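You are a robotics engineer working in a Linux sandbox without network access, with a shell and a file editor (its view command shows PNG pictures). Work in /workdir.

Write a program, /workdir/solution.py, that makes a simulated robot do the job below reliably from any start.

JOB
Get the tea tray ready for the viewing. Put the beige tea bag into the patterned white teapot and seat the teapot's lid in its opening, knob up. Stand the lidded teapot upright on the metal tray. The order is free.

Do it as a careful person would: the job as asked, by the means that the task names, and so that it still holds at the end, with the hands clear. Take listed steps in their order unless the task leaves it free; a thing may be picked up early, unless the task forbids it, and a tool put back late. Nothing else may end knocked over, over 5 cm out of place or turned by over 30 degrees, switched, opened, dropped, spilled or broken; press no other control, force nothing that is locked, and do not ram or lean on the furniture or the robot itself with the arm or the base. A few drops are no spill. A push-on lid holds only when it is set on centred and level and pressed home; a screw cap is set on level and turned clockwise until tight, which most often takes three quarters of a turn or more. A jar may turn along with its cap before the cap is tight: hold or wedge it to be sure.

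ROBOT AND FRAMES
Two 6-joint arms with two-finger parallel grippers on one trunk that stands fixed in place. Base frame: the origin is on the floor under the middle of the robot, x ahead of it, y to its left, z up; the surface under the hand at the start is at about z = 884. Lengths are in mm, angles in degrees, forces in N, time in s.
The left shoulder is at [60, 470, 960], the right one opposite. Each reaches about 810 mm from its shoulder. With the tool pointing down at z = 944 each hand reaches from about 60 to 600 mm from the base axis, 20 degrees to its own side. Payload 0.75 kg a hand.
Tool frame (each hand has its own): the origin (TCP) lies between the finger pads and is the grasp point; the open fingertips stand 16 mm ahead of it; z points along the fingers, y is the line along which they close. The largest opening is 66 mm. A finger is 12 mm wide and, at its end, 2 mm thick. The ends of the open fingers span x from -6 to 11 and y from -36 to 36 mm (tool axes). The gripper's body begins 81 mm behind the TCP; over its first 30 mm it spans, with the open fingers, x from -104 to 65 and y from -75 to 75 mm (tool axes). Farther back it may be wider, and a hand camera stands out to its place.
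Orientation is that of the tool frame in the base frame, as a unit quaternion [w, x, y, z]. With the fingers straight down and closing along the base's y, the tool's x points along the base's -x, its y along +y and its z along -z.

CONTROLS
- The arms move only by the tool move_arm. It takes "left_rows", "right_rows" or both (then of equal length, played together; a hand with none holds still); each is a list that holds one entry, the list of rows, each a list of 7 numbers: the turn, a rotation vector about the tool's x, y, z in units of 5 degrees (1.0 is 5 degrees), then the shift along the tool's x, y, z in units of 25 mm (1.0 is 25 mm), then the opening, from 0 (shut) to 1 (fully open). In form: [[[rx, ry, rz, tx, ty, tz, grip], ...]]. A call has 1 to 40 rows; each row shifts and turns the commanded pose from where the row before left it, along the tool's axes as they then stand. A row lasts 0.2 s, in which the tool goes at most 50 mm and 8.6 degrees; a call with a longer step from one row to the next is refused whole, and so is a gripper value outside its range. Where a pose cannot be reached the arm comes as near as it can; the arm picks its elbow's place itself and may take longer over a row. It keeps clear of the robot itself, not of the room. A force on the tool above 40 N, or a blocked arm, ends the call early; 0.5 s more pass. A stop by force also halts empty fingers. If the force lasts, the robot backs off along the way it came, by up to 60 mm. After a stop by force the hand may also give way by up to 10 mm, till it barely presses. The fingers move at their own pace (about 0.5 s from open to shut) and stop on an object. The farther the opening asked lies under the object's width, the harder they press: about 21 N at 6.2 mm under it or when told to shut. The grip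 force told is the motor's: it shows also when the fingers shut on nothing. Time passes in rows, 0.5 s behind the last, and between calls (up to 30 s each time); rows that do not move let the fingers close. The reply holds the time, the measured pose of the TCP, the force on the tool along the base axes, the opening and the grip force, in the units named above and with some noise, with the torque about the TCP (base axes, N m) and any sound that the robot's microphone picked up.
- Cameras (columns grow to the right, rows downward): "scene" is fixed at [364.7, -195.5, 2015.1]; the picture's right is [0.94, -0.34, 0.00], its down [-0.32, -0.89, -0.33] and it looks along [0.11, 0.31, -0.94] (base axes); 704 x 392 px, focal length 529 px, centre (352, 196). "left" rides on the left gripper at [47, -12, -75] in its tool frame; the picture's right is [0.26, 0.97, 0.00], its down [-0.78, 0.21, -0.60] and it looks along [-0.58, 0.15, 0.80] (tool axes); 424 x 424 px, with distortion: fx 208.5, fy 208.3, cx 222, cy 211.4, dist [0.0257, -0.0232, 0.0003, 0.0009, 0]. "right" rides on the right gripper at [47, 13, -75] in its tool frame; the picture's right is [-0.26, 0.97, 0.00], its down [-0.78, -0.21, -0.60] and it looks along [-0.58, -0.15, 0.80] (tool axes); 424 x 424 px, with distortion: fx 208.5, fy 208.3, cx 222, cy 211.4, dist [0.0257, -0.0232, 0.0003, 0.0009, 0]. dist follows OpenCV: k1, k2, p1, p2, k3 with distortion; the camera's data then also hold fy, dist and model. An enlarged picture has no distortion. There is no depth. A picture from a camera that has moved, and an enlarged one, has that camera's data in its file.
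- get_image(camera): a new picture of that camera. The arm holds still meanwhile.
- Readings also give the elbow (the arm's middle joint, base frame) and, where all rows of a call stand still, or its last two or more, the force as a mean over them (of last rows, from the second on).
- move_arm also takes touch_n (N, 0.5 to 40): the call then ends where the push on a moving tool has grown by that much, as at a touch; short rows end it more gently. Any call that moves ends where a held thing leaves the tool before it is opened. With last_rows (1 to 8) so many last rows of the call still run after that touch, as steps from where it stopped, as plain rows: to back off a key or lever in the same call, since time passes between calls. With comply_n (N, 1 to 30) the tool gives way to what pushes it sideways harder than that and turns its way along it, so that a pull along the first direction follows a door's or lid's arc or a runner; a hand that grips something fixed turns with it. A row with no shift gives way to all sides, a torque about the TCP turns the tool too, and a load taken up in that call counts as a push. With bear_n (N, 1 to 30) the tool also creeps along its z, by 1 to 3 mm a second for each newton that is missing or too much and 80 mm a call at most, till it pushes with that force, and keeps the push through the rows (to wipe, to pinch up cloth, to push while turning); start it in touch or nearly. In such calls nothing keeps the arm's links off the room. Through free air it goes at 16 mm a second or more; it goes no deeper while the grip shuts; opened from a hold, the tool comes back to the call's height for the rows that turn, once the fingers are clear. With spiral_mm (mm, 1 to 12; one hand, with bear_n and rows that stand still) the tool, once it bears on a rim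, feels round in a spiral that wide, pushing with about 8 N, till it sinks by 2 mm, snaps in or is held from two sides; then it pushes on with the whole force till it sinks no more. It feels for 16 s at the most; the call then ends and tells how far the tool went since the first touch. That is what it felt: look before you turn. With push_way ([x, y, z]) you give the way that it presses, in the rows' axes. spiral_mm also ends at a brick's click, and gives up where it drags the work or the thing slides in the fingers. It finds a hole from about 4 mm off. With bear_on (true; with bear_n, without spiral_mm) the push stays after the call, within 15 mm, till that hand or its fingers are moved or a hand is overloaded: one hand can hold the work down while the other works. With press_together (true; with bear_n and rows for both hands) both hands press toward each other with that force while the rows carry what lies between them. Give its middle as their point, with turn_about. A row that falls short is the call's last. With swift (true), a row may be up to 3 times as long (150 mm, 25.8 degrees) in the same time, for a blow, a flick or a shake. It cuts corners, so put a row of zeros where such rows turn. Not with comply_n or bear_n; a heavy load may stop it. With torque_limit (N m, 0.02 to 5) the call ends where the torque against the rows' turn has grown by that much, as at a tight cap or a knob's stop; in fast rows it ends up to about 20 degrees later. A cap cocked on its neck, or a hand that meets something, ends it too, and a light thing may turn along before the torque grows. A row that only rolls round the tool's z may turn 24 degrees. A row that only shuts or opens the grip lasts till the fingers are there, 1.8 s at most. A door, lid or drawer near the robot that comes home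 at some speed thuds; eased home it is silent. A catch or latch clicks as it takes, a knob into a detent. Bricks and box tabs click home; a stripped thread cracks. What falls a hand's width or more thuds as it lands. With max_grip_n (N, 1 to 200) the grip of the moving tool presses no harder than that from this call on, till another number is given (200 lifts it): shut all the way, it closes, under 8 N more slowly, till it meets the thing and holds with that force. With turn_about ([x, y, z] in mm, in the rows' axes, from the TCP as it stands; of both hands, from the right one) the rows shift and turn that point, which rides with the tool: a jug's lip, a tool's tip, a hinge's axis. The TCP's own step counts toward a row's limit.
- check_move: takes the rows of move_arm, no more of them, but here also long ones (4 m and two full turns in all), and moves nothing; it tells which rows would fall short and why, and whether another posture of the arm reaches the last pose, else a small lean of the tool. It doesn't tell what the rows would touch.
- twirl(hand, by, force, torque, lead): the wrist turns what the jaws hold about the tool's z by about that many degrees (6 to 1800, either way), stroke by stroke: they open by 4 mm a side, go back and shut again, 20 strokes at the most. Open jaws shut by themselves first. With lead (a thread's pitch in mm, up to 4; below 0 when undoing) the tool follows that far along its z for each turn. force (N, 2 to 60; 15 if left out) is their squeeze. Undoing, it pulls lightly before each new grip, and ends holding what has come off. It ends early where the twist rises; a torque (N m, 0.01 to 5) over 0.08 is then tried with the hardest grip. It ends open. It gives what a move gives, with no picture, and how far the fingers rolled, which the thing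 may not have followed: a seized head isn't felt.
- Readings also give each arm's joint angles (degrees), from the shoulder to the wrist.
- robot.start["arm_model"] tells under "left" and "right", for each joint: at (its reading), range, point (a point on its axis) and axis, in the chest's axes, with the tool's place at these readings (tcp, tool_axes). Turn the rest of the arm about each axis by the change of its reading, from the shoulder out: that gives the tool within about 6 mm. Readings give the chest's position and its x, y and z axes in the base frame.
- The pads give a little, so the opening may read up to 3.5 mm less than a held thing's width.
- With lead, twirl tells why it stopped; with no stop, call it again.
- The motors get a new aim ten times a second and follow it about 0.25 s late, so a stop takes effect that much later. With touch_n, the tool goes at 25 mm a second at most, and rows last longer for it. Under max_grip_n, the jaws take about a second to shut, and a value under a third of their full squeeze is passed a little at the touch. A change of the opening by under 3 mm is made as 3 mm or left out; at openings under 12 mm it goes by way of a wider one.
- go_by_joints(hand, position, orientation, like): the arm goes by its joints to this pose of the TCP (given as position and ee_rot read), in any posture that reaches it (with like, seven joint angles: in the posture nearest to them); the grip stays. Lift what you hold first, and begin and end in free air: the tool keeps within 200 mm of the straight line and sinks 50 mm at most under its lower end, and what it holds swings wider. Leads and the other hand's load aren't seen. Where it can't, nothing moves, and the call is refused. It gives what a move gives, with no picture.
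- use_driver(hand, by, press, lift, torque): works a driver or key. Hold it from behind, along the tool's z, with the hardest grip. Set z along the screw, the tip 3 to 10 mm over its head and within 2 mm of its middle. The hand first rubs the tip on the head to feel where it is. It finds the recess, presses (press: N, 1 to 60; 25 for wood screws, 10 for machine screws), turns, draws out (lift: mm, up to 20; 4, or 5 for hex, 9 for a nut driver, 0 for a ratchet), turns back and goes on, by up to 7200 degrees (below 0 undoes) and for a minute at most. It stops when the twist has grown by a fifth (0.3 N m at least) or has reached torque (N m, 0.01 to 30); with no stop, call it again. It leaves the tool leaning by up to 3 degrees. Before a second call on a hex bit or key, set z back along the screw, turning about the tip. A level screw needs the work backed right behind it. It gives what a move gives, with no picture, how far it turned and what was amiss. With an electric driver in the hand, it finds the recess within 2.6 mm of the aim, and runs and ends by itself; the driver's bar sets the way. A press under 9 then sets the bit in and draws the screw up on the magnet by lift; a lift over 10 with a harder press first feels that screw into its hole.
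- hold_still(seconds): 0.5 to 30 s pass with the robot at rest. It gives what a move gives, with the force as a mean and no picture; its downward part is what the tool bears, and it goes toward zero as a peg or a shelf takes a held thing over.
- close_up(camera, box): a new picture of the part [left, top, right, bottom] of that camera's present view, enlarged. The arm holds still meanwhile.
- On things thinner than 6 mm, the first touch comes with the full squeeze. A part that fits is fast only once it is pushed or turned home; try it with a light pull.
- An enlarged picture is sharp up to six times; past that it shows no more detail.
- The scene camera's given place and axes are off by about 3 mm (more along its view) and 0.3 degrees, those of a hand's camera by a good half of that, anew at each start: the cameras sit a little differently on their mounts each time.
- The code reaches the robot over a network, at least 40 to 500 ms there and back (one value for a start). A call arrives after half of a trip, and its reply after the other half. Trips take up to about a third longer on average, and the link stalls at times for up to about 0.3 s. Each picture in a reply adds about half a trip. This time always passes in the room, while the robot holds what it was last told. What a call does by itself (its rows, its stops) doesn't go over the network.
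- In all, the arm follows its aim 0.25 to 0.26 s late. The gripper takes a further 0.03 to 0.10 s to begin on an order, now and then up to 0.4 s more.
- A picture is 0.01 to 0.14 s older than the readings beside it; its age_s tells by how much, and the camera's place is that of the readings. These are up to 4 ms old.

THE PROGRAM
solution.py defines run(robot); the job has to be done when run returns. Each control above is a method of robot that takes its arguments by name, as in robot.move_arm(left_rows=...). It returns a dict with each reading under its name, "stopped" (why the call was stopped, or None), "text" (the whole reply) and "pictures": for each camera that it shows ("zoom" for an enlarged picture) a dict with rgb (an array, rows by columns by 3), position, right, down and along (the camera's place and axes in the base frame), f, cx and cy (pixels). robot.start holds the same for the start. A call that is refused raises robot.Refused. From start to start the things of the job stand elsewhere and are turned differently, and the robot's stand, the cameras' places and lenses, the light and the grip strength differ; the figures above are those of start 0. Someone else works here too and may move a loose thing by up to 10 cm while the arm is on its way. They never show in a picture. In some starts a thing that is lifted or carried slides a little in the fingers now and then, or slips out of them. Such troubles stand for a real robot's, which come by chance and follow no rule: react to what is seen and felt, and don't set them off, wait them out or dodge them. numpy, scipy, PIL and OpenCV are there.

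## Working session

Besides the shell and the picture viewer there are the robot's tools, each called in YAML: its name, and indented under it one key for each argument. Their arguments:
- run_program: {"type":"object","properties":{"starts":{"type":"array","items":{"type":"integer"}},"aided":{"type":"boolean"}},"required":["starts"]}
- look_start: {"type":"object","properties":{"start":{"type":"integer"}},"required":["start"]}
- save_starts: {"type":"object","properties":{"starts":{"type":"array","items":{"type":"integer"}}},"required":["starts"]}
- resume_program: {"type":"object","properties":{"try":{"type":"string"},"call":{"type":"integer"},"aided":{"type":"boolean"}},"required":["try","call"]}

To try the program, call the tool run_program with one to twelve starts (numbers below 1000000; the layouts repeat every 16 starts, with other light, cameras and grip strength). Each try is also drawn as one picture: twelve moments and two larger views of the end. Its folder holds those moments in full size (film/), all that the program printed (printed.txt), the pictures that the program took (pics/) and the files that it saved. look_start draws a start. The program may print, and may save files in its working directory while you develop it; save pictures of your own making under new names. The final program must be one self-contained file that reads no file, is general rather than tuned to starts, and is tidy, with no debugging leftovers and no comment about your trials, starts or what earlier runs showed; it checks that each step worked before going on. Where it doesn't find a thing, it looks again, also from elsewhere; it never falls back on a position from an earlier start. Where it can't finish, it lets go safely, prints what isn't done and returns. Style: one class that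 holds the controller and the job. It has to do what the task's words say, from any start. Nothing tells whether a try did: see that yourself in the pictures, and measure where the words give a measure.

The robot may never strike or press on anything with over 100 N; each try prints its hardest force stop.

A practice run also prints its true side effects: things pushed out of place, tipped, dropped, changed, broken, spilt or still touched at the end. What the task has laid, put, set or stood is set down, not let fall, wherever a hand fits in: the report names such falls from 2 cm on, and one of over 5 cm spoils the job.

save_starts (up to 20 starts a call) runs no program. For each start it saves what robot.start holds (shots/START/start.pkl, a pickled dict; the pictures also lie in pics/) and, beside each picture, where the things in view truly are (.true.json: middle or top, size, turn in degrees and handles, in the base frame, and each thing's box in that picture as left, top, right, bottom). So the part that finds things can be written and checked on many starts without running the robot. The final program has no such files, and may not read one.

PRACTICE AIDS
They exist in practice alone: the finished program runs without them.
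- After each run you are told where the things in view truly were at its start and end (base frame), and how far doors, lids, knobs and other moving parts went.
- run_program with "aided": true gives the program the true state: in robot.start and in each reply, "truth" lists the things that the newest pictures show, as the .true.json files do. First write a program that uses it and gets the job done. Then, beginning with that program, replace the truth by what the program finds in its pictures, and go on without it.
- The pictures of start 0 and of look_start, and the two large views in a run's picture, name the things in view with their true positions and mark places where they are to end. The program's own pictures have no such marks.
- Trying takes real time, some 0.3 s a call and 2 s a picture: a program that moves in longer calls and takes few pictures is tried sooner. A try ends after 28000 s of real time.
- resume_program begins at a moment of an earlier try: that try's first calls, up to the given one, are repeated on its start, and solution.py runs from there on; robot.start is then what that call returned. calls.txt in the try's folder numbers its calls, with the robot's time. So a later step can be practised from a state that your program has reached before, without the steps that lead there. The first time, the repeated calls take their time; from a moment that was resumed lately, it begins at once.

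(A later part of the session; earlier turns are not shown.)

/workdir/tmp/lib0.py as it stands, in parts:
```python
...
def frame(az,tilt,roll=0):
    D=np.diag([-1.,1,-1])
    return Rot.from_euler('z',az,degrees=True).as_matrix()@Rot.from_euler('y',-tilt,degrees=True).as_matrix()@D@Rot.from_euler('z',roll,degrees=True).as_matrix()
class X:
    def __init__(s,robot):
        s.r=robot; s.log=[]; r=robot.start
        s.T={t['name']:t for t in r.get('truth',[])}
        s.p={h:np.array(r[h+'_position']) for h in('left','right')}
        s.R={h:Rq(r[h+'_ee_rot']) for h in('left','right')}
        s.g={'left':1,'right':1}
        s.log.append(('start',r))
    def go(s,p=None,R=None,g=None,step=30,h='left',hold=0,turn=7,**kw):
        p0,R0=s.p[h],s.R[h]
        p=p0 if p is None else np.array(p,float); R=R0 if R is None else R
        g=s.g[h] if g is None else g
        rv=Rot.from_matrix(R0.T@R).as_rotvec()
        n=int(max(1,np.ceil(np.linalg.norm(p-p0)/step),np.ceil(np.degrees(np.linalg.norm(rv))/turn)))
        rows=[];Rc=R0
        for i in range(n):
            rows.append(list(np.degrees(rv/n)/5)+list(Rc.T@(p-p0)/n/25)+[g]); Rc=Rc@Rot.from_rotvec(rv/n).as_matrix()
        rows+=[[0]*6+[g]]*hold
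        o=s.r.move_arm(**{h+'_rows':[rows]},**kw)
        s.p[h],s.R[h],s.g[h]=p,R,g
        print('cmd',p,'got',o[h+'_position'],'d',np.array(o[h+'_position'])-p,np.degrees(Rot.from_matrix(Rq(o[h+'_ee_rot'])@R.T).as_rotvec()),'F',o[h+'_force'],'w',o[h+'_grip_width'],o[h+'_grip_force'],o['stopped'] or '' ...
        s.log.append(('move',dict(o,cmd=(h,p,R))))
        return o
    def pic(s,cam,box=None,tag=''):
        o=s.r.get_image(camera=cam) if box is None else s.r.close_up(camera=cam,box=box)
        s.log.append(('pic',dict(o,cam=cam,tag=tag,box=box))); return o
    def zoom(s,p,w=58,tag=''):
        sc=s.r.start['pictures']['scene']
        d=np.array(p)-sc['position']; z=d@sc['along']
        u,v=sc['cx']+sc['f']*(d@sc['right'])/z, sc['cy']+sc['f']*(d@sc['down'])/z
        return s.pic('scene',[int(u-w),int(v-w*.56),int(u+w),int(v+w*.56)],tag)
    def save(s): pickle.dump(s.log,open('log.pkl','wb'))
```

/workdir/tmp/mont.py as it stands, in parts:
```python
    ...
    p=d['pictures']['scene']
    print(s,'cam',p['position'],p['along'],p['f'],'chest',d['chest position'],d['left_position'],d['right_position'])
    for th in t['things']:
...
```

View /workdir/tmp/a.png

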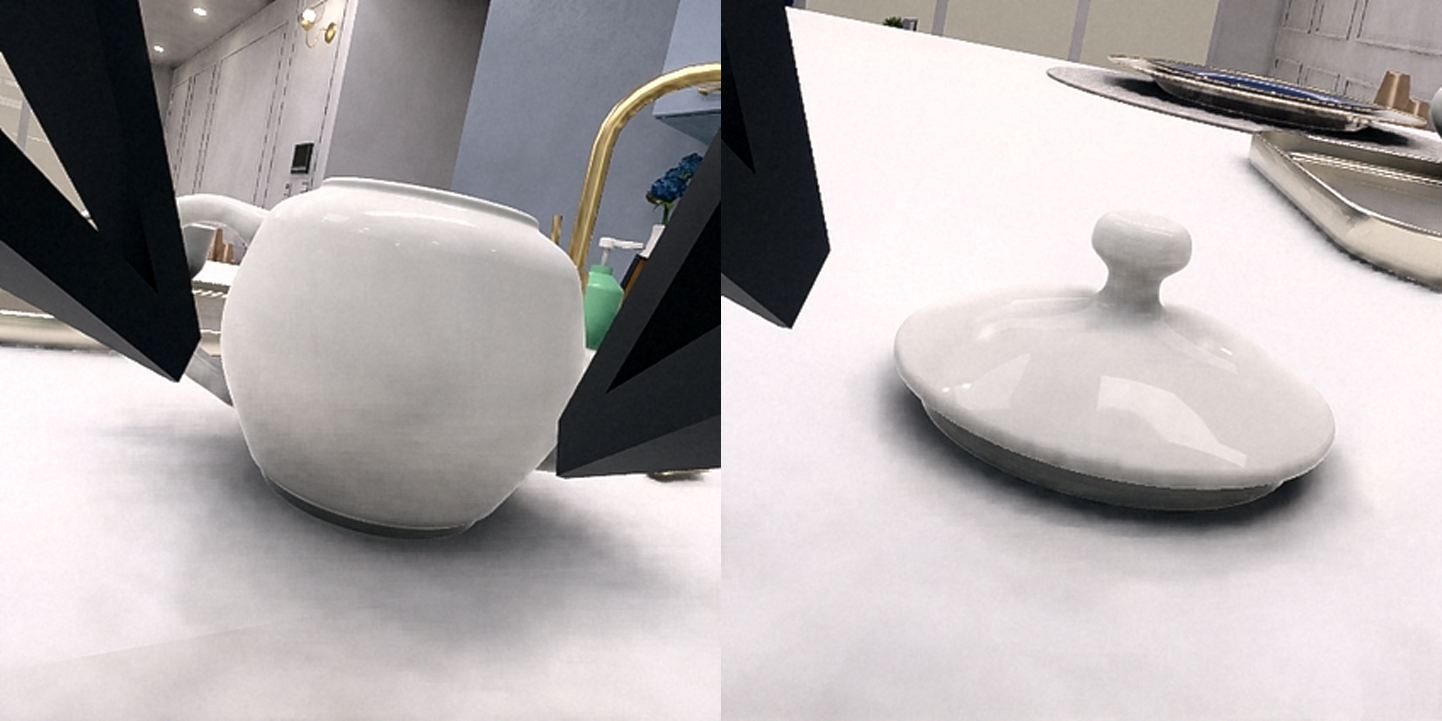

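```bash
cd /workdir; cat >> tmp/lib0.py <<'E'
def ik(h,p,R):
    s=1 if h=='right' else -1
    W=np.array(p)-200*R[:,2]-[60,-470*s,960]
    yaw=np.arctan2(W[1],W[0]); r=np.hypot(W[0],W[1]); d=np.hypot(r,W[2]); L1,L2=305.94,300.
    if d>L1+L2: return None
    a=np.arctan2(r,W[2]); a1=a-np.arccos((L1*L1+d*d-L2*L2)/(2*L1*d)); a2=a+np.arccos((L2*L2+d*d-L1*L1)/(2*L2*d))
    M=(Rot.from_euler('z',yaw)*Rot.from_euler('y',a2)).as_matrix().T@R
    e=Rot.from_matrix(M).as_euler('ZYZ',degrees=True)
    q2=np.degrees(a1)-11.31
    return np.array([s*np.degrees(yaw),q2,np.degrees(a2)-q2,s*e[0],e[1],s*e[2]])
def ok(h,p,R):
    q=ik(h,p,R)
    return q is not None and -100<q[1]<68 and 22<q[2]<170 and q[4]<124 and abs(q[3])<170 and abs(q[5])<170
def azim(h,p): return np.degrees(np.arctan2(p[1]-(470 if h=='left' else -470),p[0]-60))
def swing(x,h,az,rad=240,z=1170,tilt=0):
    S=np.array([60,470 if h=='left' else -470])
    a0=azim(h,x.p[h]); n=int(np.ceil(abs(az-a0)/45))
    for a in np.linspace(a0,az,n+1)[1:]:
        x.go([*(S+rad*np.array([np.cos(np.radians(a)),np.sin(np.radians(a))])),z],frame(a,tilt),h=h)
E
sed -i "s/        print('cmd'/        if s.v: print('cmd'/; s/s.r=robot; s.log=\[\]/s.v=0; s.r=robot; s.log=[]/" tmp/lib0.py
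cat tmp/lib0.py > solution.py; cat >> solution.py <<'E'
def run(robot):
    x=X(robot)
    swing(x,'left',70)
    if abs(azim('right',x.p['right']))>5: swing(x,'right',0)
    x.pic('scene',tag='full')
    T=x.T
    x.zoom([480,150,900],176,'wide')
    x.zoom(T['teapot']['centre'],100,'pot')
    x.zoom(T['teapot lid']['centre'],58,'lid')
    x.zoom(T['tea bag']['centre'],58,'bag')
    t=[t for t in robot.start['truth'] if 'top' in t][0]
    x.zoom(t['top'],176,'tray')
    swing(x,'left',0)
    def view(h,c,z,roll,tag,tilt=0,full=False):
        p=np.array([c[0],c[1],z]); az=azim(h,p)
        while not ok(h,p,frame(az,tilt,roll)) and tilt<60: tilt+=5
        R=frame(az,tilt,roll)
        if not ok(h,p,R): return
        x.go(p,R,h=h,hold=2)
        x.pic(h,[60,10,384,334],tag)
        if full: x.pic(h,None,tag+'_full')
    c=T['teapot lid']['centre']
    view('left',c,1050,0,'lid',full=True); view('left',c,950,0,'lid'); view('left',c,1060,0,'lid')
    c=T['teapot']['centre']
    view('left',c,1090,0,'pot',full=True); view('left',c,1040,0,'pot'); view('left',c,1060,80,'pot');view('left',c,1060,-80,'pot'); view('left',c,1060,0,'pot',30)
    view('left',t['top'],1060,0,'tray',35,full=True)
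    view('left',c,1100,0,'pot')
    swing(x,'left',0)
    c=T['tea bag']['centre']
    view('right',c,1080,0,'bag',full=True); view('right',c,950,0,'bag')
    x.save()
E
```

```text
(no output)
```

run_program:
  starts: [0,2,3,7,8,11,13,14]
  aided: true

```text
start 0: the program ran to its end; ended at 57 s after 40 calls; force stops 0; side effects: none; picture: runs/004_start0/film.png
truly, at the start (base frame, mm): tea bag middle [450.0, -20.0, 890.0]; teapot middle [440.0, 143.0, 932.0], turned 51.0 degrees; teapot lid middle [464.0, 381.0, 901.0], turned -86.0 degrees; tea tray top [707.0, 120.0, 889.0], turned 90.0 degrees
truly, at the end (base frame, mm): tea bag middle [450.0, -20.0, 890.0]; teapot middle [440.0, 143.0, 932.0], turned 51.0 degrees; teapot lid middle [464.0, 381.0, 901.0], turned -86.0 degrees; tea tray top [707.0, 120.0, 889.0], turned 90.0 degrees; tea tray middle [707.0, 120.0, 893.0], turned 90.0 degrees; teacup middle [787.0, -13.0, 920.0], turned 90.0 degrees; teacup middle [792.0, 162.0, 920.0], turned 90.0 degrees
truly, parts that move: top island drawer slides from 0 (shut) to 424 (open) mm: 0 at the start, 0 to 0 on the way, 0 at the end

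start 2: the program crashed; ended at 8 s after 9 calls; force stops 0; side effects: none; picture: runs/004_start2/film.png
truly, at the start (base frame, mm): tea bag middle [450.0, -170.0, 890.0]; teapot middle [434.0, 64.0, 932.0], turned 72.0 degrees; teapot lid middle [419.0, 431.0, 901.0], turned -39.0 degrees; tea tray top [689.0, 216.0, 889.0], turned -92.0 degrees; teacup middle [603.0, 177.0, 920.0], turned -92.0 degrees; teacup middle [613.0, 352.0, 920.0], turned -92.0 degrees
truly, at the end (base frame, mm): tea bag middle [450.0, -170.0, 890.0]; teapot middle [434.0, 64.0, 932.0], turned 72.0 degrees; teapot lid middle [419.0, 431.0, 901.0], turned -39.0 degrees; tea tray top [689.0, 216.0, 889.0], turned -92.0 degrees
Traceback (most recent call last):
  File "solution.py", line 70, in run
    x.zoom(t['top'],176,'tray')
    ~~~~~~^^^^^^^^^^^^^^^^^^^^^
  File "solution.py", line 38, in zoom
    return s.pic('scene',[int(u-w),int(v-w*.56),int(u+w),int(v+w*.56)],tag)
           ~~~~~^^^^^^^^^^^^^^^^^^^^^^^^^^^^^^^^^^^^^^^^^^^^^^^^^^^^^^^^^^^
  File "solution.py", line 32, in pic
    o=s.r.get_image(camera=cam) if box is None else s.r.close_up(camera=cam,box=box)
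                                                    ~~~~~~~~~~~~^^^^^^^^^^^^^^^^^^^^
Refused: 395 is not a number from 0 to 392

start 3: the program ran to its end; ended at 59 s after 43 calls; force stops 0; side effects: none; picture: runs/004_start3/film.png
truly, at the start (base frame, mm): tea bag middle [400.0, -120.0, 890.0]; teapot middle [397.0, 12.0, 932.0], turned -175.0 degrees; teapot lid middle [311.0, 235.0, 901.0], turned 136.0 degrees; tea tray top [666.0, 75.0, 889.0], turned -94.0 degrees; teacup middle [596.0, 213.0, 920.0], turned -94.0 degrees; teacup middle [578.0, 40.0, 920.0], turned -95.0 degrees
truly, at the end (base frame, mm): tea bag middle [400.0, -120.0, 890.0]; teapot middle [397.0, 12.0, 932.0], turned -175.0 degrees; teapot lid middle [311.0, 235.0, 901.0], turned 136.0 degrees; tea tray top [666.0, 75.0, 889.0], turned -94.0 degrees; teacup middle [578.0, 40.0, 920.0], turned -95.0 degrees; tea tray middle [666.0, 75.0, 893.0], turned -94.0 degrees; teacup middle [596.0, 213.0, 920.0], turned -94.0 degrees
truly, parts that move: top island drawer slides from 0 (shut) to 424 (open) mm: 0 at the start, 0 to 0 on the way, 0 at the end

start 7: the program ran to its end; ended at 58 s after 40 calls; force stops 0; side effects: none; picture: runs/004_start7/film.png
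truly, at the start (base frame, mm): tea bag middle [400.0, -220.0, 890.0]; teapot middle [318.0, -43.0, 932.0], turned 77.0 degrees; teapot lid middle [356.0, 352.0, 901.0], turned -24.0 degrees; tea tray top [664.0, -76.0, 889.0], turned -71.0 degrees; teacup middle [544.0, 23.0, 920.0], turned -71.0 degrees; teacup middle [598.0, -144.0, 920.0], turned -72.0 degrees
truly, at the end (base frame, mm): tea bag middle [400.0, -220.0, 890.0]; teapot middle [318.0, -43.0, 932.0], turned 77.0 degrees; teapot lid middle [356.0, 352.0, 901.0], turned -24.0 degrees; tea tray top [664.0, -76.0, 889.0], turned -71.0 degrees; teacup middle [598.0, -144.0, 920.0], turned -72.0 degrees; teacup middle [544.0, 23.0, 920.0], turned -71.0 degrees; tea tray middle [664.0, -76.0, 893.0], turned -71.0 degrees
truly, parts that move: top island drawer slides from 0 (shut) to 424 (open) mm: 0 at the start, 0 to 0 on the way, 0 at the end

start 8: the program ran to its end; ended at 49 s after 41 calls; force stops 0; side effects: none; picture: runs/004_start8/film.png
truly, at the start (base frame, mm): tea bag middle [350.0, -20.0, 890.0]; teapot middle [328.0, 147.0, 932.0], turned 90.0 degrees; teapot lid middle [309.0, 354.0, 901.0], turned -166.0 degrees; tea tray top [562.0, 139.0, 889.0], turned -74.0 degrees; teacup middle [449.0, 246.0, 920.0], turned -74.0 degrees; teacup middle [492.0, 76.0, 920.0], turned -74.0 degrees; tea tray middle [562.0, 139.0, 893.0], turned -74.0 degrees
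truly, at the end (base frame, mm): tea bag middle [350.0, -20.0, 890.0]; teapot middle [328.0, 147.0, 932.0], turned 90.0 degrees; teapot lid middle [309.0, 354.0, 901.0], turned -166.0 degrees; tea tray top [562.0, 139.0, 889.0], turned -74.0 degrees; teacup middle [492.0, 76.0, 920.0], turned -74.0 degrees; tea tray middle [562.0, 139.0, 893.0], turned -74.0 degrees; teacup middle [449.0, 246.0, 920.0], turned -74.0 degrees; top island drawer middle [436.0, 450.0, 743.0], slid to 0.0 (shut 0.0, open 424.0)
truly, parts that move: top island drawer slides from 0 (shut) to 424 (open) mm: 0 at the start, 0 to 0 on the way, 0 at the end

start 11: the program ran to its end; ended at 52 s after 40 calls; force stops 0; side effects: none; picture: runs/004_start11/film.png
truly, at the start (base frame, mm): tea bag middle [350.0, -20.0, 890.0]; teapot middle [335.0, 306.0, 932.0], turned -73.0 degrees; teapot lid middle [311.0, 542.0, 901.0], turned -29.0 degrees; tea tray top [627.0, 267.0, 889.0], turned -75.0 degrees; teacup middle [516.0, 376.0, 920.0], turned -75.0 degrees; teacup middle [556.0, 205.0, 920.0], turned -75.0 degrees; tea tray middle [627.0, 267.0, 893.0], turned -75.0 degrees
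truly, at the end (base frame, mm): tea bag middle [350.0, -20.0, 890.0]; teapot middle [335.0, 306.0, 932.0], turned -73.0 degrees; teapot lid middle [311.0, 542.0, 901.0], turned -29.0 degrees; tea tray top [627.0, 267.0, 889.0], turned -75.0 degrees; teacup middle [556.0, 205.0, 920.0], turned -75.0 degrees; teacup middle [516.0, 376.0, 920.0], turned -75.0 degrees; tea tray middle [627.0, 267.0, 893.0], turned -75.0 degrees

start 13: the program ran to its end; ended at 60 s after 37 calls; force stops 0; side effects: none; picture: runs/004_start13/film.png
truly, at the start (base frame, mm): tea bag middle [400.0, -20.0, 890.0]; teapot middle [430.0, 121.0, 932.0], turned 6.0 degrees; teapot lid middle [421.0, 416.0, 901.0], turned -78.0 degrees; tea tray top [713.0, 108.0, 889.0], turned 97.0 degrees
truly, at the end (base frame, mm): tea bag middle [400.0, -20.0, 890.0]; teapot middle [430.0, 121.0, 932.0], turned 6.0 degrees; teapot lid middle [421.0, 416.0, 901.0], turned -78.0 degrees; tea tray top [713.0, 108.0, 889.0], turned 97.0 degrees; tea tray middle [713.0, 108.0, 893.0], turned 97.0 degrees; teacup middle [808.0, -14.0, 920.0], turned 97.0 degrees; teacup middle [792.0, 160.0, 920.0], turned 97.0 degrees
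truly, parts that move: top island drawer slides from 0 (shut) to 424 (open) mm: 0 at the start, 0 to 0 on the way, 0 at the end

start 14: the program ran to its end; ended at 68 s after 41 calls; force stops 0; side effects: none; picture: runs/004_start14/film.png
truly, at the start (base frame, mm): tea bag middle [400.0, -20.0, 890.0]; teapot middle [351.0, 148.0, 932.0], turned 117.0 degrees; teapot lid middle [342.0, 452.0, 901.0], turned 125.0 degrees; tea tray top [653.0, 140.0, 889.0], turned 119.0 degrees
truly, at the end (base frame, mm): tea bag middle [400.0, -20.0, 890.0]; teapot middle [351.0, 148.0, 932.0], turned 117.0 degrees; teapot lid middle [342.0, 452.0, 901.0], turned 125.0 degrees; tea tray top [653.0, 140.0, 889.0], turned 119.0 degrees; tea tray middle [653.0, 140.0, 893.0], turned 119.0 degrees; teacup middle [708.0, 219.0, 920.0], turned 119.0 degrees; teacup middle [788.0, 63.0, 920.0], turned 119.0 degrees
truly, parts that move: top island drawer slides from 0 (shut) to 424 (open) mm: 0 at the start, 0 to 0 on the way, 0 at the end
```

```bash
cd /workdir; cat > tmp/ld.py <<'E'
import pickle,cv2,numpy as np,glob
np.set_printoptions(precision=2,suppress=True,linewidth=160)
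def pics(run):
    L=pickle.load(open(f'/workdir/runs/{run}/log.pkl','rb'))
    out=[]
    for k,o in L:
        if k=='pic':
            p=dict(list(o['pictures'].values())[0]); p.update(tag=o['tag'],cam=o['cam'],o=o); out.append(p)
    return L,out
def grid(ims,n,path,size=None):
    if size: ims=[cv2.resize(i,size,interpolation=cv2.INTER_AREA) for i in ims]
    while len(ims)%n: ims=ims+[ims[0]*0]
    cv2.imwrite(path,np.vstack([np.hstack(ims[i:i+n]) for i in range(0,len(ims),n)])[...,::-1])
E
cd tmp; python3 -c "
from ld import *
L,P=pics('004_start14')
print([(p['tag'],p['rgb'].shape) for p in P])
grid([p['rgb'] for p in P if p['cam']=='scene'],3,'a.png',(528,294))
grid([p['rgb'] for p in P if p['cam']!='scene' and 'full' not in p['tag']],4,'b.png',(340,340))
"
```

```text
[('full', (392, 704, 3)), ('wide', (392, 704, 3)), ('pot', (392, 704, 3)), ('lid', (392, 704, 3)), ('bag', (392, 704, 3)), ('tray', (392, 704, 3)), ('lid', (424, 424, 3)), ('lid_full', (424, 424, 3)), ('lid', (424, 424, 3)), ('lid', (424, 424, 3)), ('pot', (424, 424, 3)), ('pot_full', (424, 424, 3)), ('pot', (424, 424, 3)), ('pot', (424, 424, 3)), ('pot', (424, 424, 3)), ('pot', (424, 424, 3)), ('tray', (424, 424, 3)), ('tray_full', (424, 424, 3)), ('pot', (424, 424, 3)), ('bag', (424, 424, 3)), ('bag_full', (424, 424, 3)), ('bag', (424, 424, 3))]
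```

View /workdir/tmp/a.png

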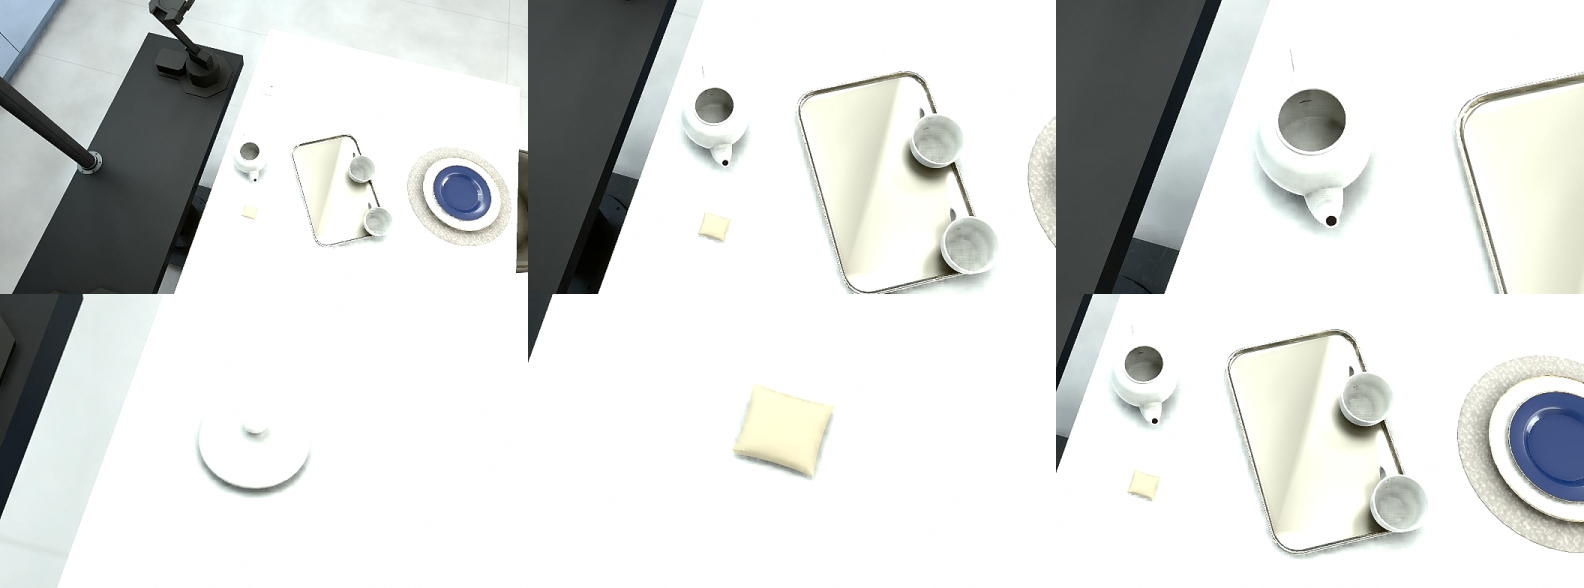

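View /workdir/tmp/b.png

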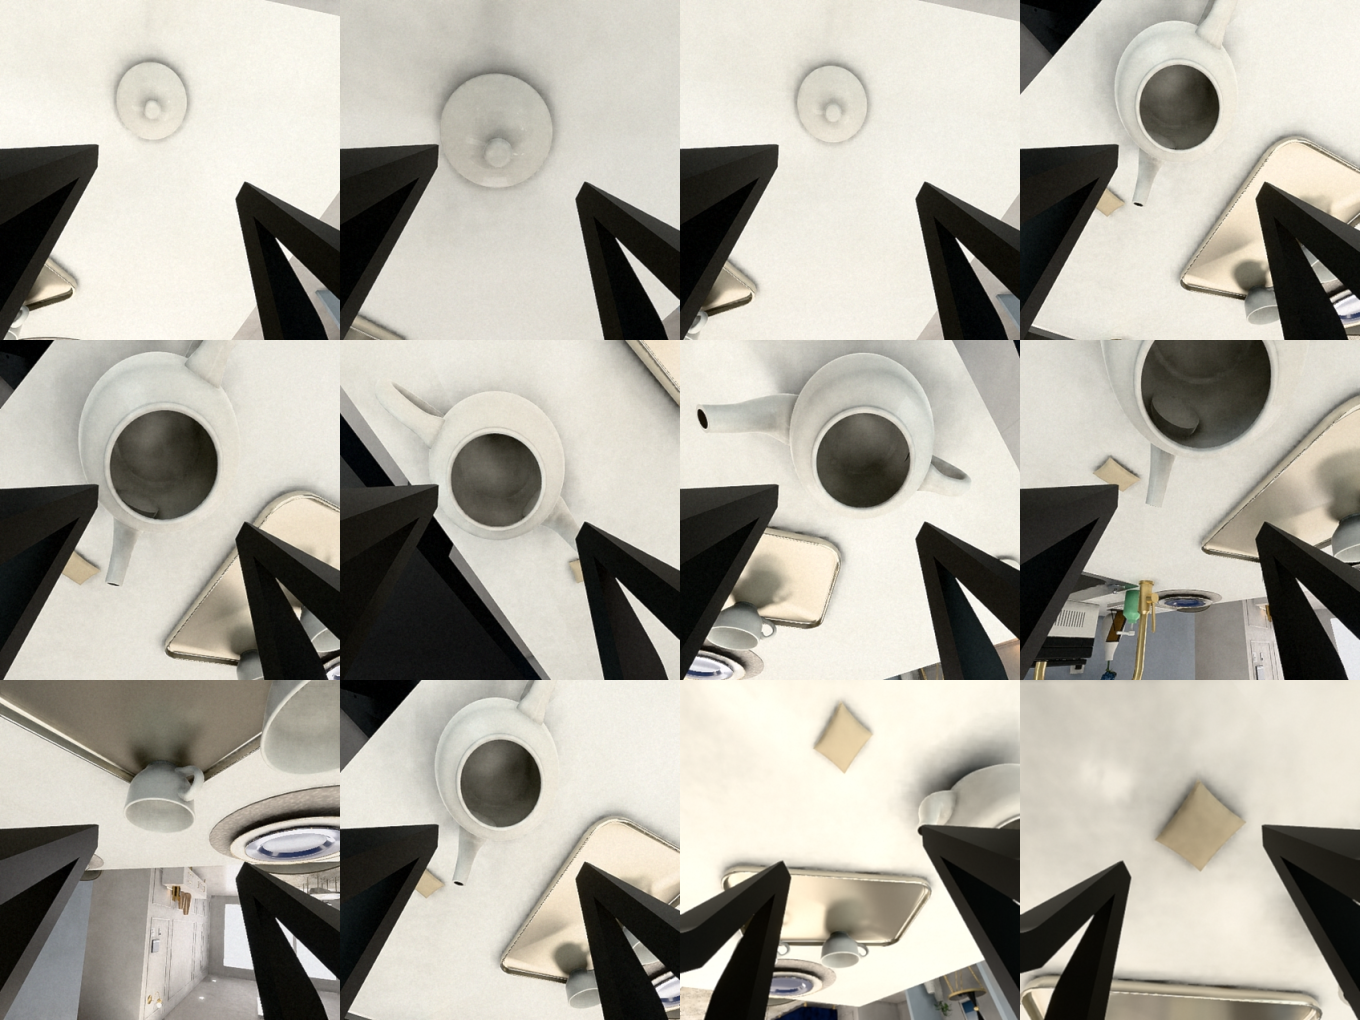

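```bash
cd /workdir/tmp; cat > vis.py <<'E'
from ld import *
from scipy.spatial.transform import Rotation as Rot
from scipy.optimize import least_squares
from scipy.ndimage import gaussian_filter1d
class Cam:
    def __init__(s,p):
        s.p=np.array(p['position'],float); s.R=np.array([p['right'],p['down'],p['along']],float).T
        s.R=Rot.from_matrix(s.R).as_matrix()
        s.f,s.c=p['f'],np.array([p['cx'],p['cy']]); s.rgb=p['rgb']; s.g=cv2.cvtColor(s.rgb,cv2.COLOR_RGB2GRAY).astype(np.float32)
    def proj(s,P):
        d=(np.asarray(P,float)-s.p)@s.R; return d[...,:2]/d[...,2:]*s.f+s.c
    def ray(s,uv):
        uv=np.asarray(uv,float); return np.concatenate([(uv-s.c)/s.f,np.ones(uv.shape[:-1]+(1,))],-1)@s.R.T
    def hit(s,uv,z):
        r=s.ray(uv); return s.p+r*((z-s.p[2])/r[...,2:])
    def rect(s,c,z,half,res=0.25,yaw=0,img=None):
        n=[int(2*h/res) for h in half]; a,b=np.meshgrid((np.arange(n[0])-n[0]/2)*res,-(np.arange(n[1])-n[1]/2)*res)
        ca,sa=np.cos(np.radians(yaw)),np.sin(np.radians(yaw))
        uv=s.proj(np.stack([c[0]+ca*a-sa*b,c[1]+sa*a+ca*b,0*a+z],-1)).astype(np.float32)
        return cv2.remap(s.rgb if img is None else img,uv[...,0],uv[...,1],cv2.INTER_CUBIC)
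def ring(eye,c,r,a=0,n=90,ax=None):
    t=np.arange(n)*2*np.pi/n; e=np.stack([np.cos(t),np.sin(t),0*t],1); T=np.stack([-np.sin(t),np.cos(t),0*t],1)
    if ax is not None: e=e@ax.T; T=T@ax.T
    P=np.asarray(c)+r*e; N=np.cross(T,eye-P); N/=np.linalg.norm(N,axis=1)[:,None]
    return P+a*N,N
def edges(cam,P,N,L,pol,sig=1.0):
    u=cam.proj(P); n=cam.proj(P+.1*N)-u; n/=np.linalg.norm(n,axis=1)[:,None]
    s=np.arange(-L,L+.01,.5); t=np.stack([-n[:,1],n[:,0]],1); pr=0
    for k in(-2,-1,0,1,2):
        q=(u[:,None]+k*t[:,None]+s[None,:,None]*n[:,None]).astype(np.float32)
        pr=pr+cv2.remap(cam.g,q[...,0],q[...,1],cv2.INTER_LINEAR,borderMode=cv2.BORDER_REPLICATE)/5
    d=gaussian_filter1d(pr,sig*2,axis=1,order=1,mode='nearest')*2
    d=np.abs(d) if pol==0 else d*pol
    i=np.clip(d.argmax(1),1,len(s)-2); k=np.arange(len(i))
    a,b,c=d[k,i-1],d[k,i],d[k,i+1]
    off=s[i]+.5*np.clip(.5*(a-c)/np.minimum(a-2*b+c,-1e-6),-1,1)
    return u+off[:,None]*n,n,b
def truth(L):
    T={}
    for k,o in L:
        for t in o.get('truth',[]):
            if t['name']=='teacup':
                T.setdefault('cups',[])
                if not any(c['centre']==t['centre'] for c in T['cups']): T['cups'].append(t)
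            else: T.setdefault(t['name'],{}).update(t)
    return T
RUNS=['004_start%d'%i for i in(0,3,7,8,11,13,14)]
E
cat > m1.py <<'E'
from vis import *
ims=[];ims2=[]
for run in RUNS:
    L,P=pics(run);T=truth(L)
    cam=Cam([p for p in P if p['tag']=='pot'][0])
    t=T['teapot'];y=np.radians(t['yaw']);c0=np.array(t['centre'][:2])+2.8*np.array([np.cos(y),np.sin(y)])
    x=np.array([*c0,32.])
    for Lw in(25,10,4,3):
        Pp,N=ring(cam.p,[x[0],x[1],978],x[2],-2)
        e,n,w=edges(cam,Pp,N,Lw,1)
        f=lambda x:((cam.proj(ring(cam.p,[x[0],x[1],978],x[2],-2)[0])-e)*n).sum(1)
        r=least_squares(f,x,loss='cauchy',f_scale=.5);x=r.x
    print(run,x[:2]-c0,x[2],np.median(abs(r.fun)),cam.f,np.degrees(np.arctan(np.linalg.norm(cam.p[:2]-x[:2])/(cam.p[2]-978))))
    ims.append(cam.rect(x,978,(120,70),.5,t['yaw']))
    cam=Cam([p for p in P if p['tag']=='tray'][0]); t=T['tea tray']
    ims2.append(cam.rect(np.array(t['top'][:2])+x[:2]-c0,901,(200,150),1,t['yaw']))
grid(ims,3,'a.png');grid(ims2,4,'b.png')
E
python3 m1.py
```

```text
004_start0 [-0.2  -1.85] 33.278170230447145 0.1306813720604295 1850.1 18.52122589625164
004_start3 [2.3  6.14] 33.05695965033478 0.15159272180283095 1289.0 18.133479448878635
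004_start7 [-2.5  -0.63] 32.92216467047093 0.1333392415488937 1672.7 5.16451283932692
004_start8 [ 3.86 -6.05] 33.05402995565168 0.17850968466748962 1692.9 21.79965371486096
004_start11 [5.53 1.67] 33.24998095003541 0.08926650373446707 1303.1 3.5081006768796548
004_start13 [-4.17  2.38] 33.0063624964551 0.14501557544159982 1884.8 23.20365822567122
004_start14 [-8.31  4.87] 33.00691226838836 0.18724784823062676 1698.3 22.64634770850923
```

View /workdir/tmp/a.png

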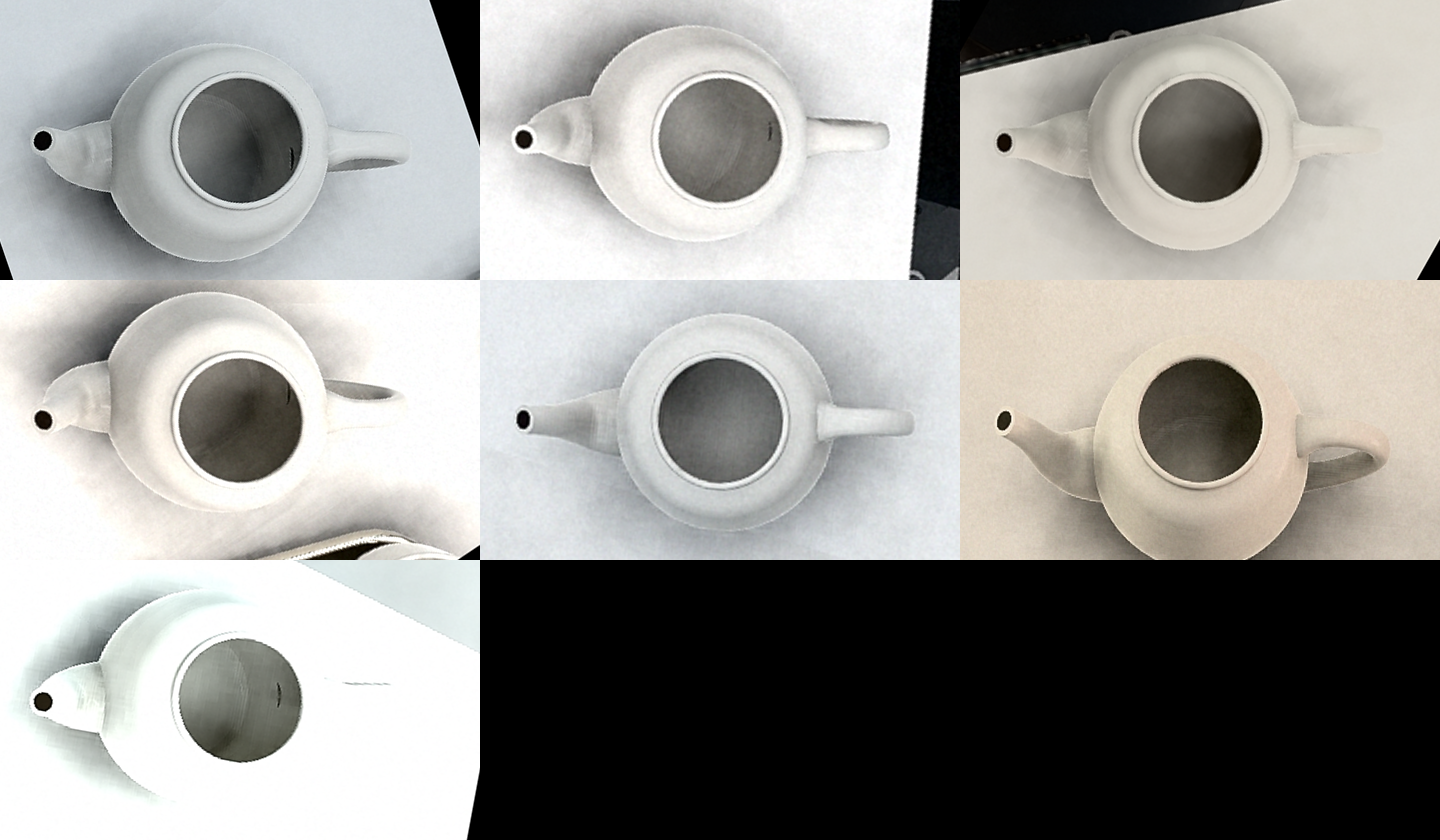

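View /workdir/tmp/b.png

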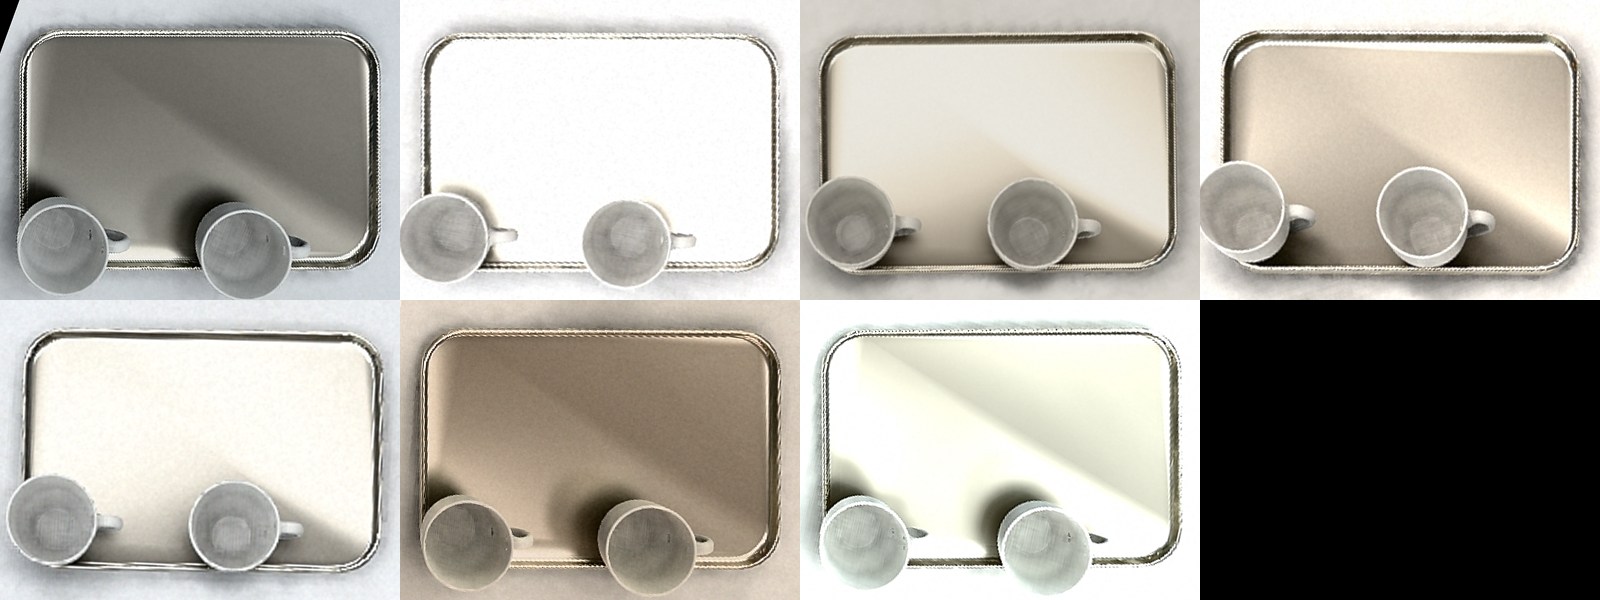

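```bash
cd /workdir/tmp; cat > m2.py <<'E'
from vis import *
import copy
ims=[]
for run in RUNS:
    L,P=pics(run);T=truth(L)
    t=T['teapot'];y=np.radians(t['yaw']);u=np.array([np.cos(y),np.sin(y),0]);c0=np.array([*t['centre'][:2],978])+2.8*u
    print(run)
    for p in P:
        if p['tag']!='pot' or p['cam']=='scene': continue
        cam=Cam(p); tcp=np.array(p['o']['left_position'])
        # dark blob
        uv=cam.proj(c0); rad=31*cam.f/np.linalg.norm(c0-cam.p)
        x=np.array([*c0,0,0])
        best=None
        for dx in range(-20,21,3):
            for dy in range(-20,21,3):
                c=c0+[dx,dy,0]
                a=cam.proj(ring(cam.p,c,28,0,30)[0]).astype(np.float32);b=cam.proj(ring(cam.p,c,35,0,30)[0]).astype(np.float32)
                s=np.mean(np.minimum(cv2.remap(cam.g,b[None,:,0],b[None,:,1],1)-cv2.remap(cam.g,a[None,:,0],a[None,:,1],1),50))
                if best is None or s>best[0]: best=(s,c)
        x[:3]=best[1]
        mod=lambda x:ring(cam.p,x[:3],33.05,-2,120,Rot.from_rotvec([x[3],x[4],0],degrees=True).as_matrix())
        for Lw in(10,5,3,3):
            e,n,w=edges(cam,*mod(x),Lw,1)
            m=(w>3)&(e>3).all(1)&(e<420).all(1)
            f=lambda x:np.r_[((cam.proj(mod(x)[0])-e)*n).sum(1)[m],x[3:]*.02]
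            r=least_squares(f,x,loss='cauchy',f_scale=.3);x=r.x
        # spout hole
        A=Rot.from_rotvec([x[3],x[4],0],degrees=True)
        best=None
        for dy in np.arange(-10,10,.2):
            c=x[:3]+A.apply(Rot.from_euler('z',dy,degrees=True).apply(-98.5*u))
            a=cam.proj(ring(cam.p,c,3,0,12)[0]).astype(np.float32)
            s=cv2.remap(cam.g,a[None,:,0],a[None,:,1],1,borderValue=255).mean()
            if best is None or s<best[0]: best=(s,dy,c)
        E=(A*Rot.from_euler('z',best[1] if best[0]<90 else 0,degrees=True)).inv()
        true_tcp=c0+E.apply(tcp-x[:3])
        Rt=Rot.from_quat(np.roll(p['o']['left_ee_rot'],-1))
        print('  q',np.round(p['o']['left_joint angles']),'res %.2f'%np.median(abs(r.fun)),'Ebase',E.as_rotvec(degrees=True),'Etool',Rt.inv().apply(E.as_rotvec(degrees=True)),'dp',true_tcp-tcp,'' if best[0]<90 else 'nospout')
        im=cam.rgb.copy()
        for q in np.r_[cam.proj(mod(x)[0][::4]),[cam.proj(best[2])]]: cv2.circle(im,tuple(np.round(q).astype(int)),1,(255,0,0),-1)
        ims.append(im)
grid(ims[:12],4,'a.png',(340,340))
E
python3 m2.py
```

```text
004_start0Traceback (most recent call last):
  File "/workdir/tmp/m2.py", line 10, in <module>
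    cam=Cam(p); tcp=np.array(p['o']['left_position'])
                             ~~~~~~^^^^^^^^^^^^^^^^^
KeyError: 'left_position'
```

```bash
cd /workdir/tmp; python3 - <<'E'
s=open('ld.py').read()
s=s.replace("        if k=='pic':\n","        if k!='pic': last=o\n        if k=='pic':\n            o={**last,**o}\n")
open('ld.py','w').write(s)
E
python3 m2.py
```

```text
004_start0
  q [ 41.  38.   0.  25.   0. 116.   0.] res 0.05 Ebase [0.83 2.34 1.6 ] Etool [ 0.89  2.32 -1.59] dp [5.29 6.6  0.32] 
  q [ 41.  34.   0.  47.   0. 101.   0.] res 0.07 Ebase [ 0.8   1.89 -0.  ] Etool [0.61 1.96 0.02] dp [3.34 5.48 0.79] nospout
  q [ 41.  33.   0.  42.  -0. 106. -80.] res 0.05 Ebase [-0.29  0.95 -0.  ] Etool [ 0.67 -0.74  0.01] dp [ 4.86  3.81 -0.67] nospout
  q [ 41.  34.   0.  41.  -0. 106.  80.] res 0.05 Ebase [ 3.11  1.24 -0.  ] Etool [-3.19 -1.01  0.  ] dp [-0.09  0.94 -0.3 ] nospout
  q [41. 10.  0. 84. -0. 58.  0.] res 0.09 Ebase [ 1.24  2.75 -0.  ] Etool [ 0.74  2.9  -0.39] dp [ 4.55  3.29 -1.95] nospout
  q [ 41.  33.   0.  36.  -0. 107.  -0.] res 0.05 Ebase [0.78 2.3  1.6 ] Etool [ 0.82  2.25 -1.64] dp [ 5.43  6.47 -0.23] 
004_start3
  q [54. 34.  0. 36.  0. 90.  0.] res 0.11 Ebase [ 2.2  -3.14 -0.  ] Etool [-3.6  -0.11  1.31] dp [-1.77 -9.16 -3.69] nospout
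  q [ 54.  45.   0.  24.  -0. 101.  -0.] res 0.15 Ebase [ 2.12 -3.57 -3.4 ] Etool [-3.47 -0.44  4.07] dp [-2.95 -7.98 -4.51] 
  q [ 54.  40.   0.  33.  -0.  94. -80.] res 0.06 Ebase [ 0.33 -0.87 -0.  ] Etool [-0.4   0.81  0.2 ] dp [-0.39 -6.65 -5.32] nospout
  q [54. 40.  0. 33.  0. 94. 80.] res 0.13 Ebase [ 2.45 -4.46 -0.  ] Etool [-0.19 -4.95  1.17] dp [-3.25 -6.83 -5.49] nospout
  q [54. 24.  0. 64. -0. 64.  0.] res 0.11 Ebase [ 1.56 -4.01 -0.  ] Etool [-3.66 -1.13  1.96] dp [-2.55 -8.55 -2.31] nospout
  q [54. 37.  0. 29. -0. 95. -0.] res 0.10 Ebase [ 2.23 -3.15 -0.  ] Etool [-3.62 -0.08  1.32] dp [-2.17 -9.49 -4.4 ] nospout
004_start7
  q [63. 37.  0. 30. -0. 92.  0.] res 0.10 Ebase [-1.45 -3.24 -0.  ] Etool [-2.09 -2.77  0.77] dp [-4.76 -0.5  -1.18] nospout
  q [63. 38.  0. 38. -0. 89.  0.] res 0.09 Ebase [-1.13 -3.35 10.  ] Etool [-5.07 -2.51 -8.97] dp [-3.45 -2.39 -0.84] 
  q [ 63.  40.   0.  29.  -0.  95. -80.] res 0.07 Ebase [-1.31 -2.98 -0.  ] Etool [-2.82  1.52  0.55] dp [-3.41 -2.16 -0.38] nospout
  q [63. 41.  0. 28. -0. 96. 80.] res 0.07 Ebase [-0.35 -1.72 -1.6 ] Etool [ 0.92 -1.09  1.9 ] dp [-3.23 -3.58 -0.12] 
  q [64. 26.  0. 62. -0. 65.  0.] res 0.09 Ebase [-1.27 -3.55 -2.2 ] Etool [-1.25 -2.75  3.16] dp [-4.89 -2.18  0.35] 
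  q [63. 39.  0. 25. -0. 96.  0.] res 0.09 Ebase [-1.43 -3.08 -0.  ] Etool [-1.97 -2.67  0.72] dp [-4.9  -0.34 -1.2 ] nospout
004_start8
  q [ 50.  12.   0.  68.   0. 100.   0.] res 0.07 Ebase [-3.92  0.49  9.4 ] Etool [ 2.88 -2.68 -9.4 ] dp [-3.21  0.19 -1.53] 
  q [50. 12.  0. 78.  0. 90.  0.] res 0.09 Ebase [-4.03  0.3   9.4 ] Etool [ 2.88 -2.89 -9.38] dp [-2.54 -1.29 -0.74] 
  q [ 50.  12.   0.  75.  -0.  94. -80.] res 0.11 Ebase [-2.9   0.38 -0.  ] Etool [-1.57 -2.47  0.02] dp [-3.83 -1.81 -0.49] nospout
  q [50. 12.  0. 74. -0. 94. 80.] res 0.05 Ebase [-2.43  2.52 -0.4 ] Etool [0.86 3.39 0.42] dp [-0.84 -2.73  0.05] 
  q [ 51.  -6.   0. 103.  -1.  54.   1.] res 0.09 Ebase [-1.87  1.81 -0.  ] Etool [ 2.26 -0.26 -1.25] dp [ 0.33 -2.34 -0.14] nospout
  q [ 50.  14.   0.  65.  -0. 101.   0.] res 0.05 Ebase [-4.17  0.42  8.8 ] Etool [ 3.13 -2.85 -8.77] dp [-2.83  1.57 -1.26] 
004_start11
  q [31. -8.  0. 93.  0. 94.  0.] res 0.05 Ebase [-0.34 -1.72 -0.  ] Etool [-0.58 -1.65  0.  ] dp [ 3.37  0.32 -4.06] nospout
  q [ 31.  -8.   0. 101.   0.  86.   0.] res 0.05 Ebase [-0.33 -1.17 -0.  ] Etool [-0.32 -1.18  0.  ] dp [ 4.05 -0.58 -3.53] nospout
  q [ 31.  -8.   0.  99.   0.  89. -80.] res 0.06 Ebase [ 1.12 -2.45 -0.  ] Etool [-1.9   1.91 -0.  ] dp [-1.34 -3.89 -3.55] nospout
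  q [31. -8.  0. 98.  0. 89. 80.] res 0.06 Ebase [ 0.54  0.67 -9.8 ] Etool [-0.88  0.02  9.8 ] dp [ 6.75  1.62 -2.91] 
  q [ 31. -25.   0. 120.   0.  56.  -0.] res 0.09 Ebase [-1.1   1.18 -0.  ] Etool [ 1.36  0.45 -0.76] dp [ 6.   -2.97 -1.58] nospout
  q [31. -6.  0. 90.  0. 97.  0.] res 0.04 Ebase [-0.8  -1.67 -0.  ] Etool [-0.16 -1.84 -0.  ] dp [ 2.68  1.09 -4.07] nospout
004_start13
  q [ 43.  33.   0.  36.   0. 106.   0.] res 0.05 Ebase [-1.25  1.83 -0.  ] Etool [ 2.15  0.48 -0.19] dp [-4.54  1.57  4.72] nospout
  q [ 43.  34.   0.  43.   0. 102.   0.] res 0.07 Ebase [-1.98  1.69 -0.  ] Etool [ 2.6  -0.12 -0.03] dp [-4.51  2.98  4.74] nospout
  q [ 43.  36.   0.  36.   0. 108. -80.] res 0.05 Ebase [-3.14  3.91 -4.2 ] Etool [ 1.58 -4.76  4.2 ] dp [1.61 5.51 3.96] 
  q [ 43.  36.   0.  36.   0. 108.  80.] res 0.08 Ebase [-1.96  0.02 -0.  ] Etool [1.57 1.18 0.02] dp [-6.49  1.03  3.53] nospout
  q [44. 12.  0. 82. -0. 58.  0.] res 0.11 Ebase [-2.84  1.25 -0.  ] Etool [ 2.57 -1.04 -1.39] dp [-4.13  5.82  4.23] nospout
  q [ 43.  35.   0.  30.   0. 110.   0.] res 0.05 Ebase [-0.92  1.7  -0.  ] Etool [ 1.83  0.61 -0.17] dp [-4.54  1.24  4.52] nospout
004_start14
  q [ 48.  16.   0.  64.  -0. 101.   0.] res 0.05 Ebase [ 3.12 -6.68 -0.  ] Etool [-7.02 -2.23  0.03] dp [-1.03 -3.51 -5.72] nospout
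  q [48. 16.  0. 74. -0. 91.  0.] res 0.09 Ebase [ 2.45 -6.69 -0.  ] Etool [-6.59 -2.7  -0.08] dp [ 1.99 -3.01 -4.78] nospout
  q [ 48.  16.   0.  71.  -0.  94. -79.] res 0.06 Ebase [ 6.06 -3.82 -2.4 ] Etool [0.61 7.16 2.32] dp [ 1.72 -8.13 -4.78] 
  q [48. 16.  0. 70. -0. 95. 80.] res 0.07 Ebase [ 3.41 -5.   -0.  ] Etool [-0.23 -6.05 -0.05] dp [ 2.54 -1.04 -3.76] nospout
  q [ 48.  -3.   0. 100.  -1.  54.   1.] res 0.09 Ebase [ 3.2  -7.54 -0.  ] Etool [-6.78 -2.71  3.7 ] dp [-0.35 -6.41 -2.26] nospout
  q [ 48.  18.   0.  60.  -0. 103.   0.] res 0.05 Ebase [ 3.06 -6.69 -0.  ] Etool [-7.   -2.25 -0.15] dp [-1.69 -3.55 -5.55] nospout
```

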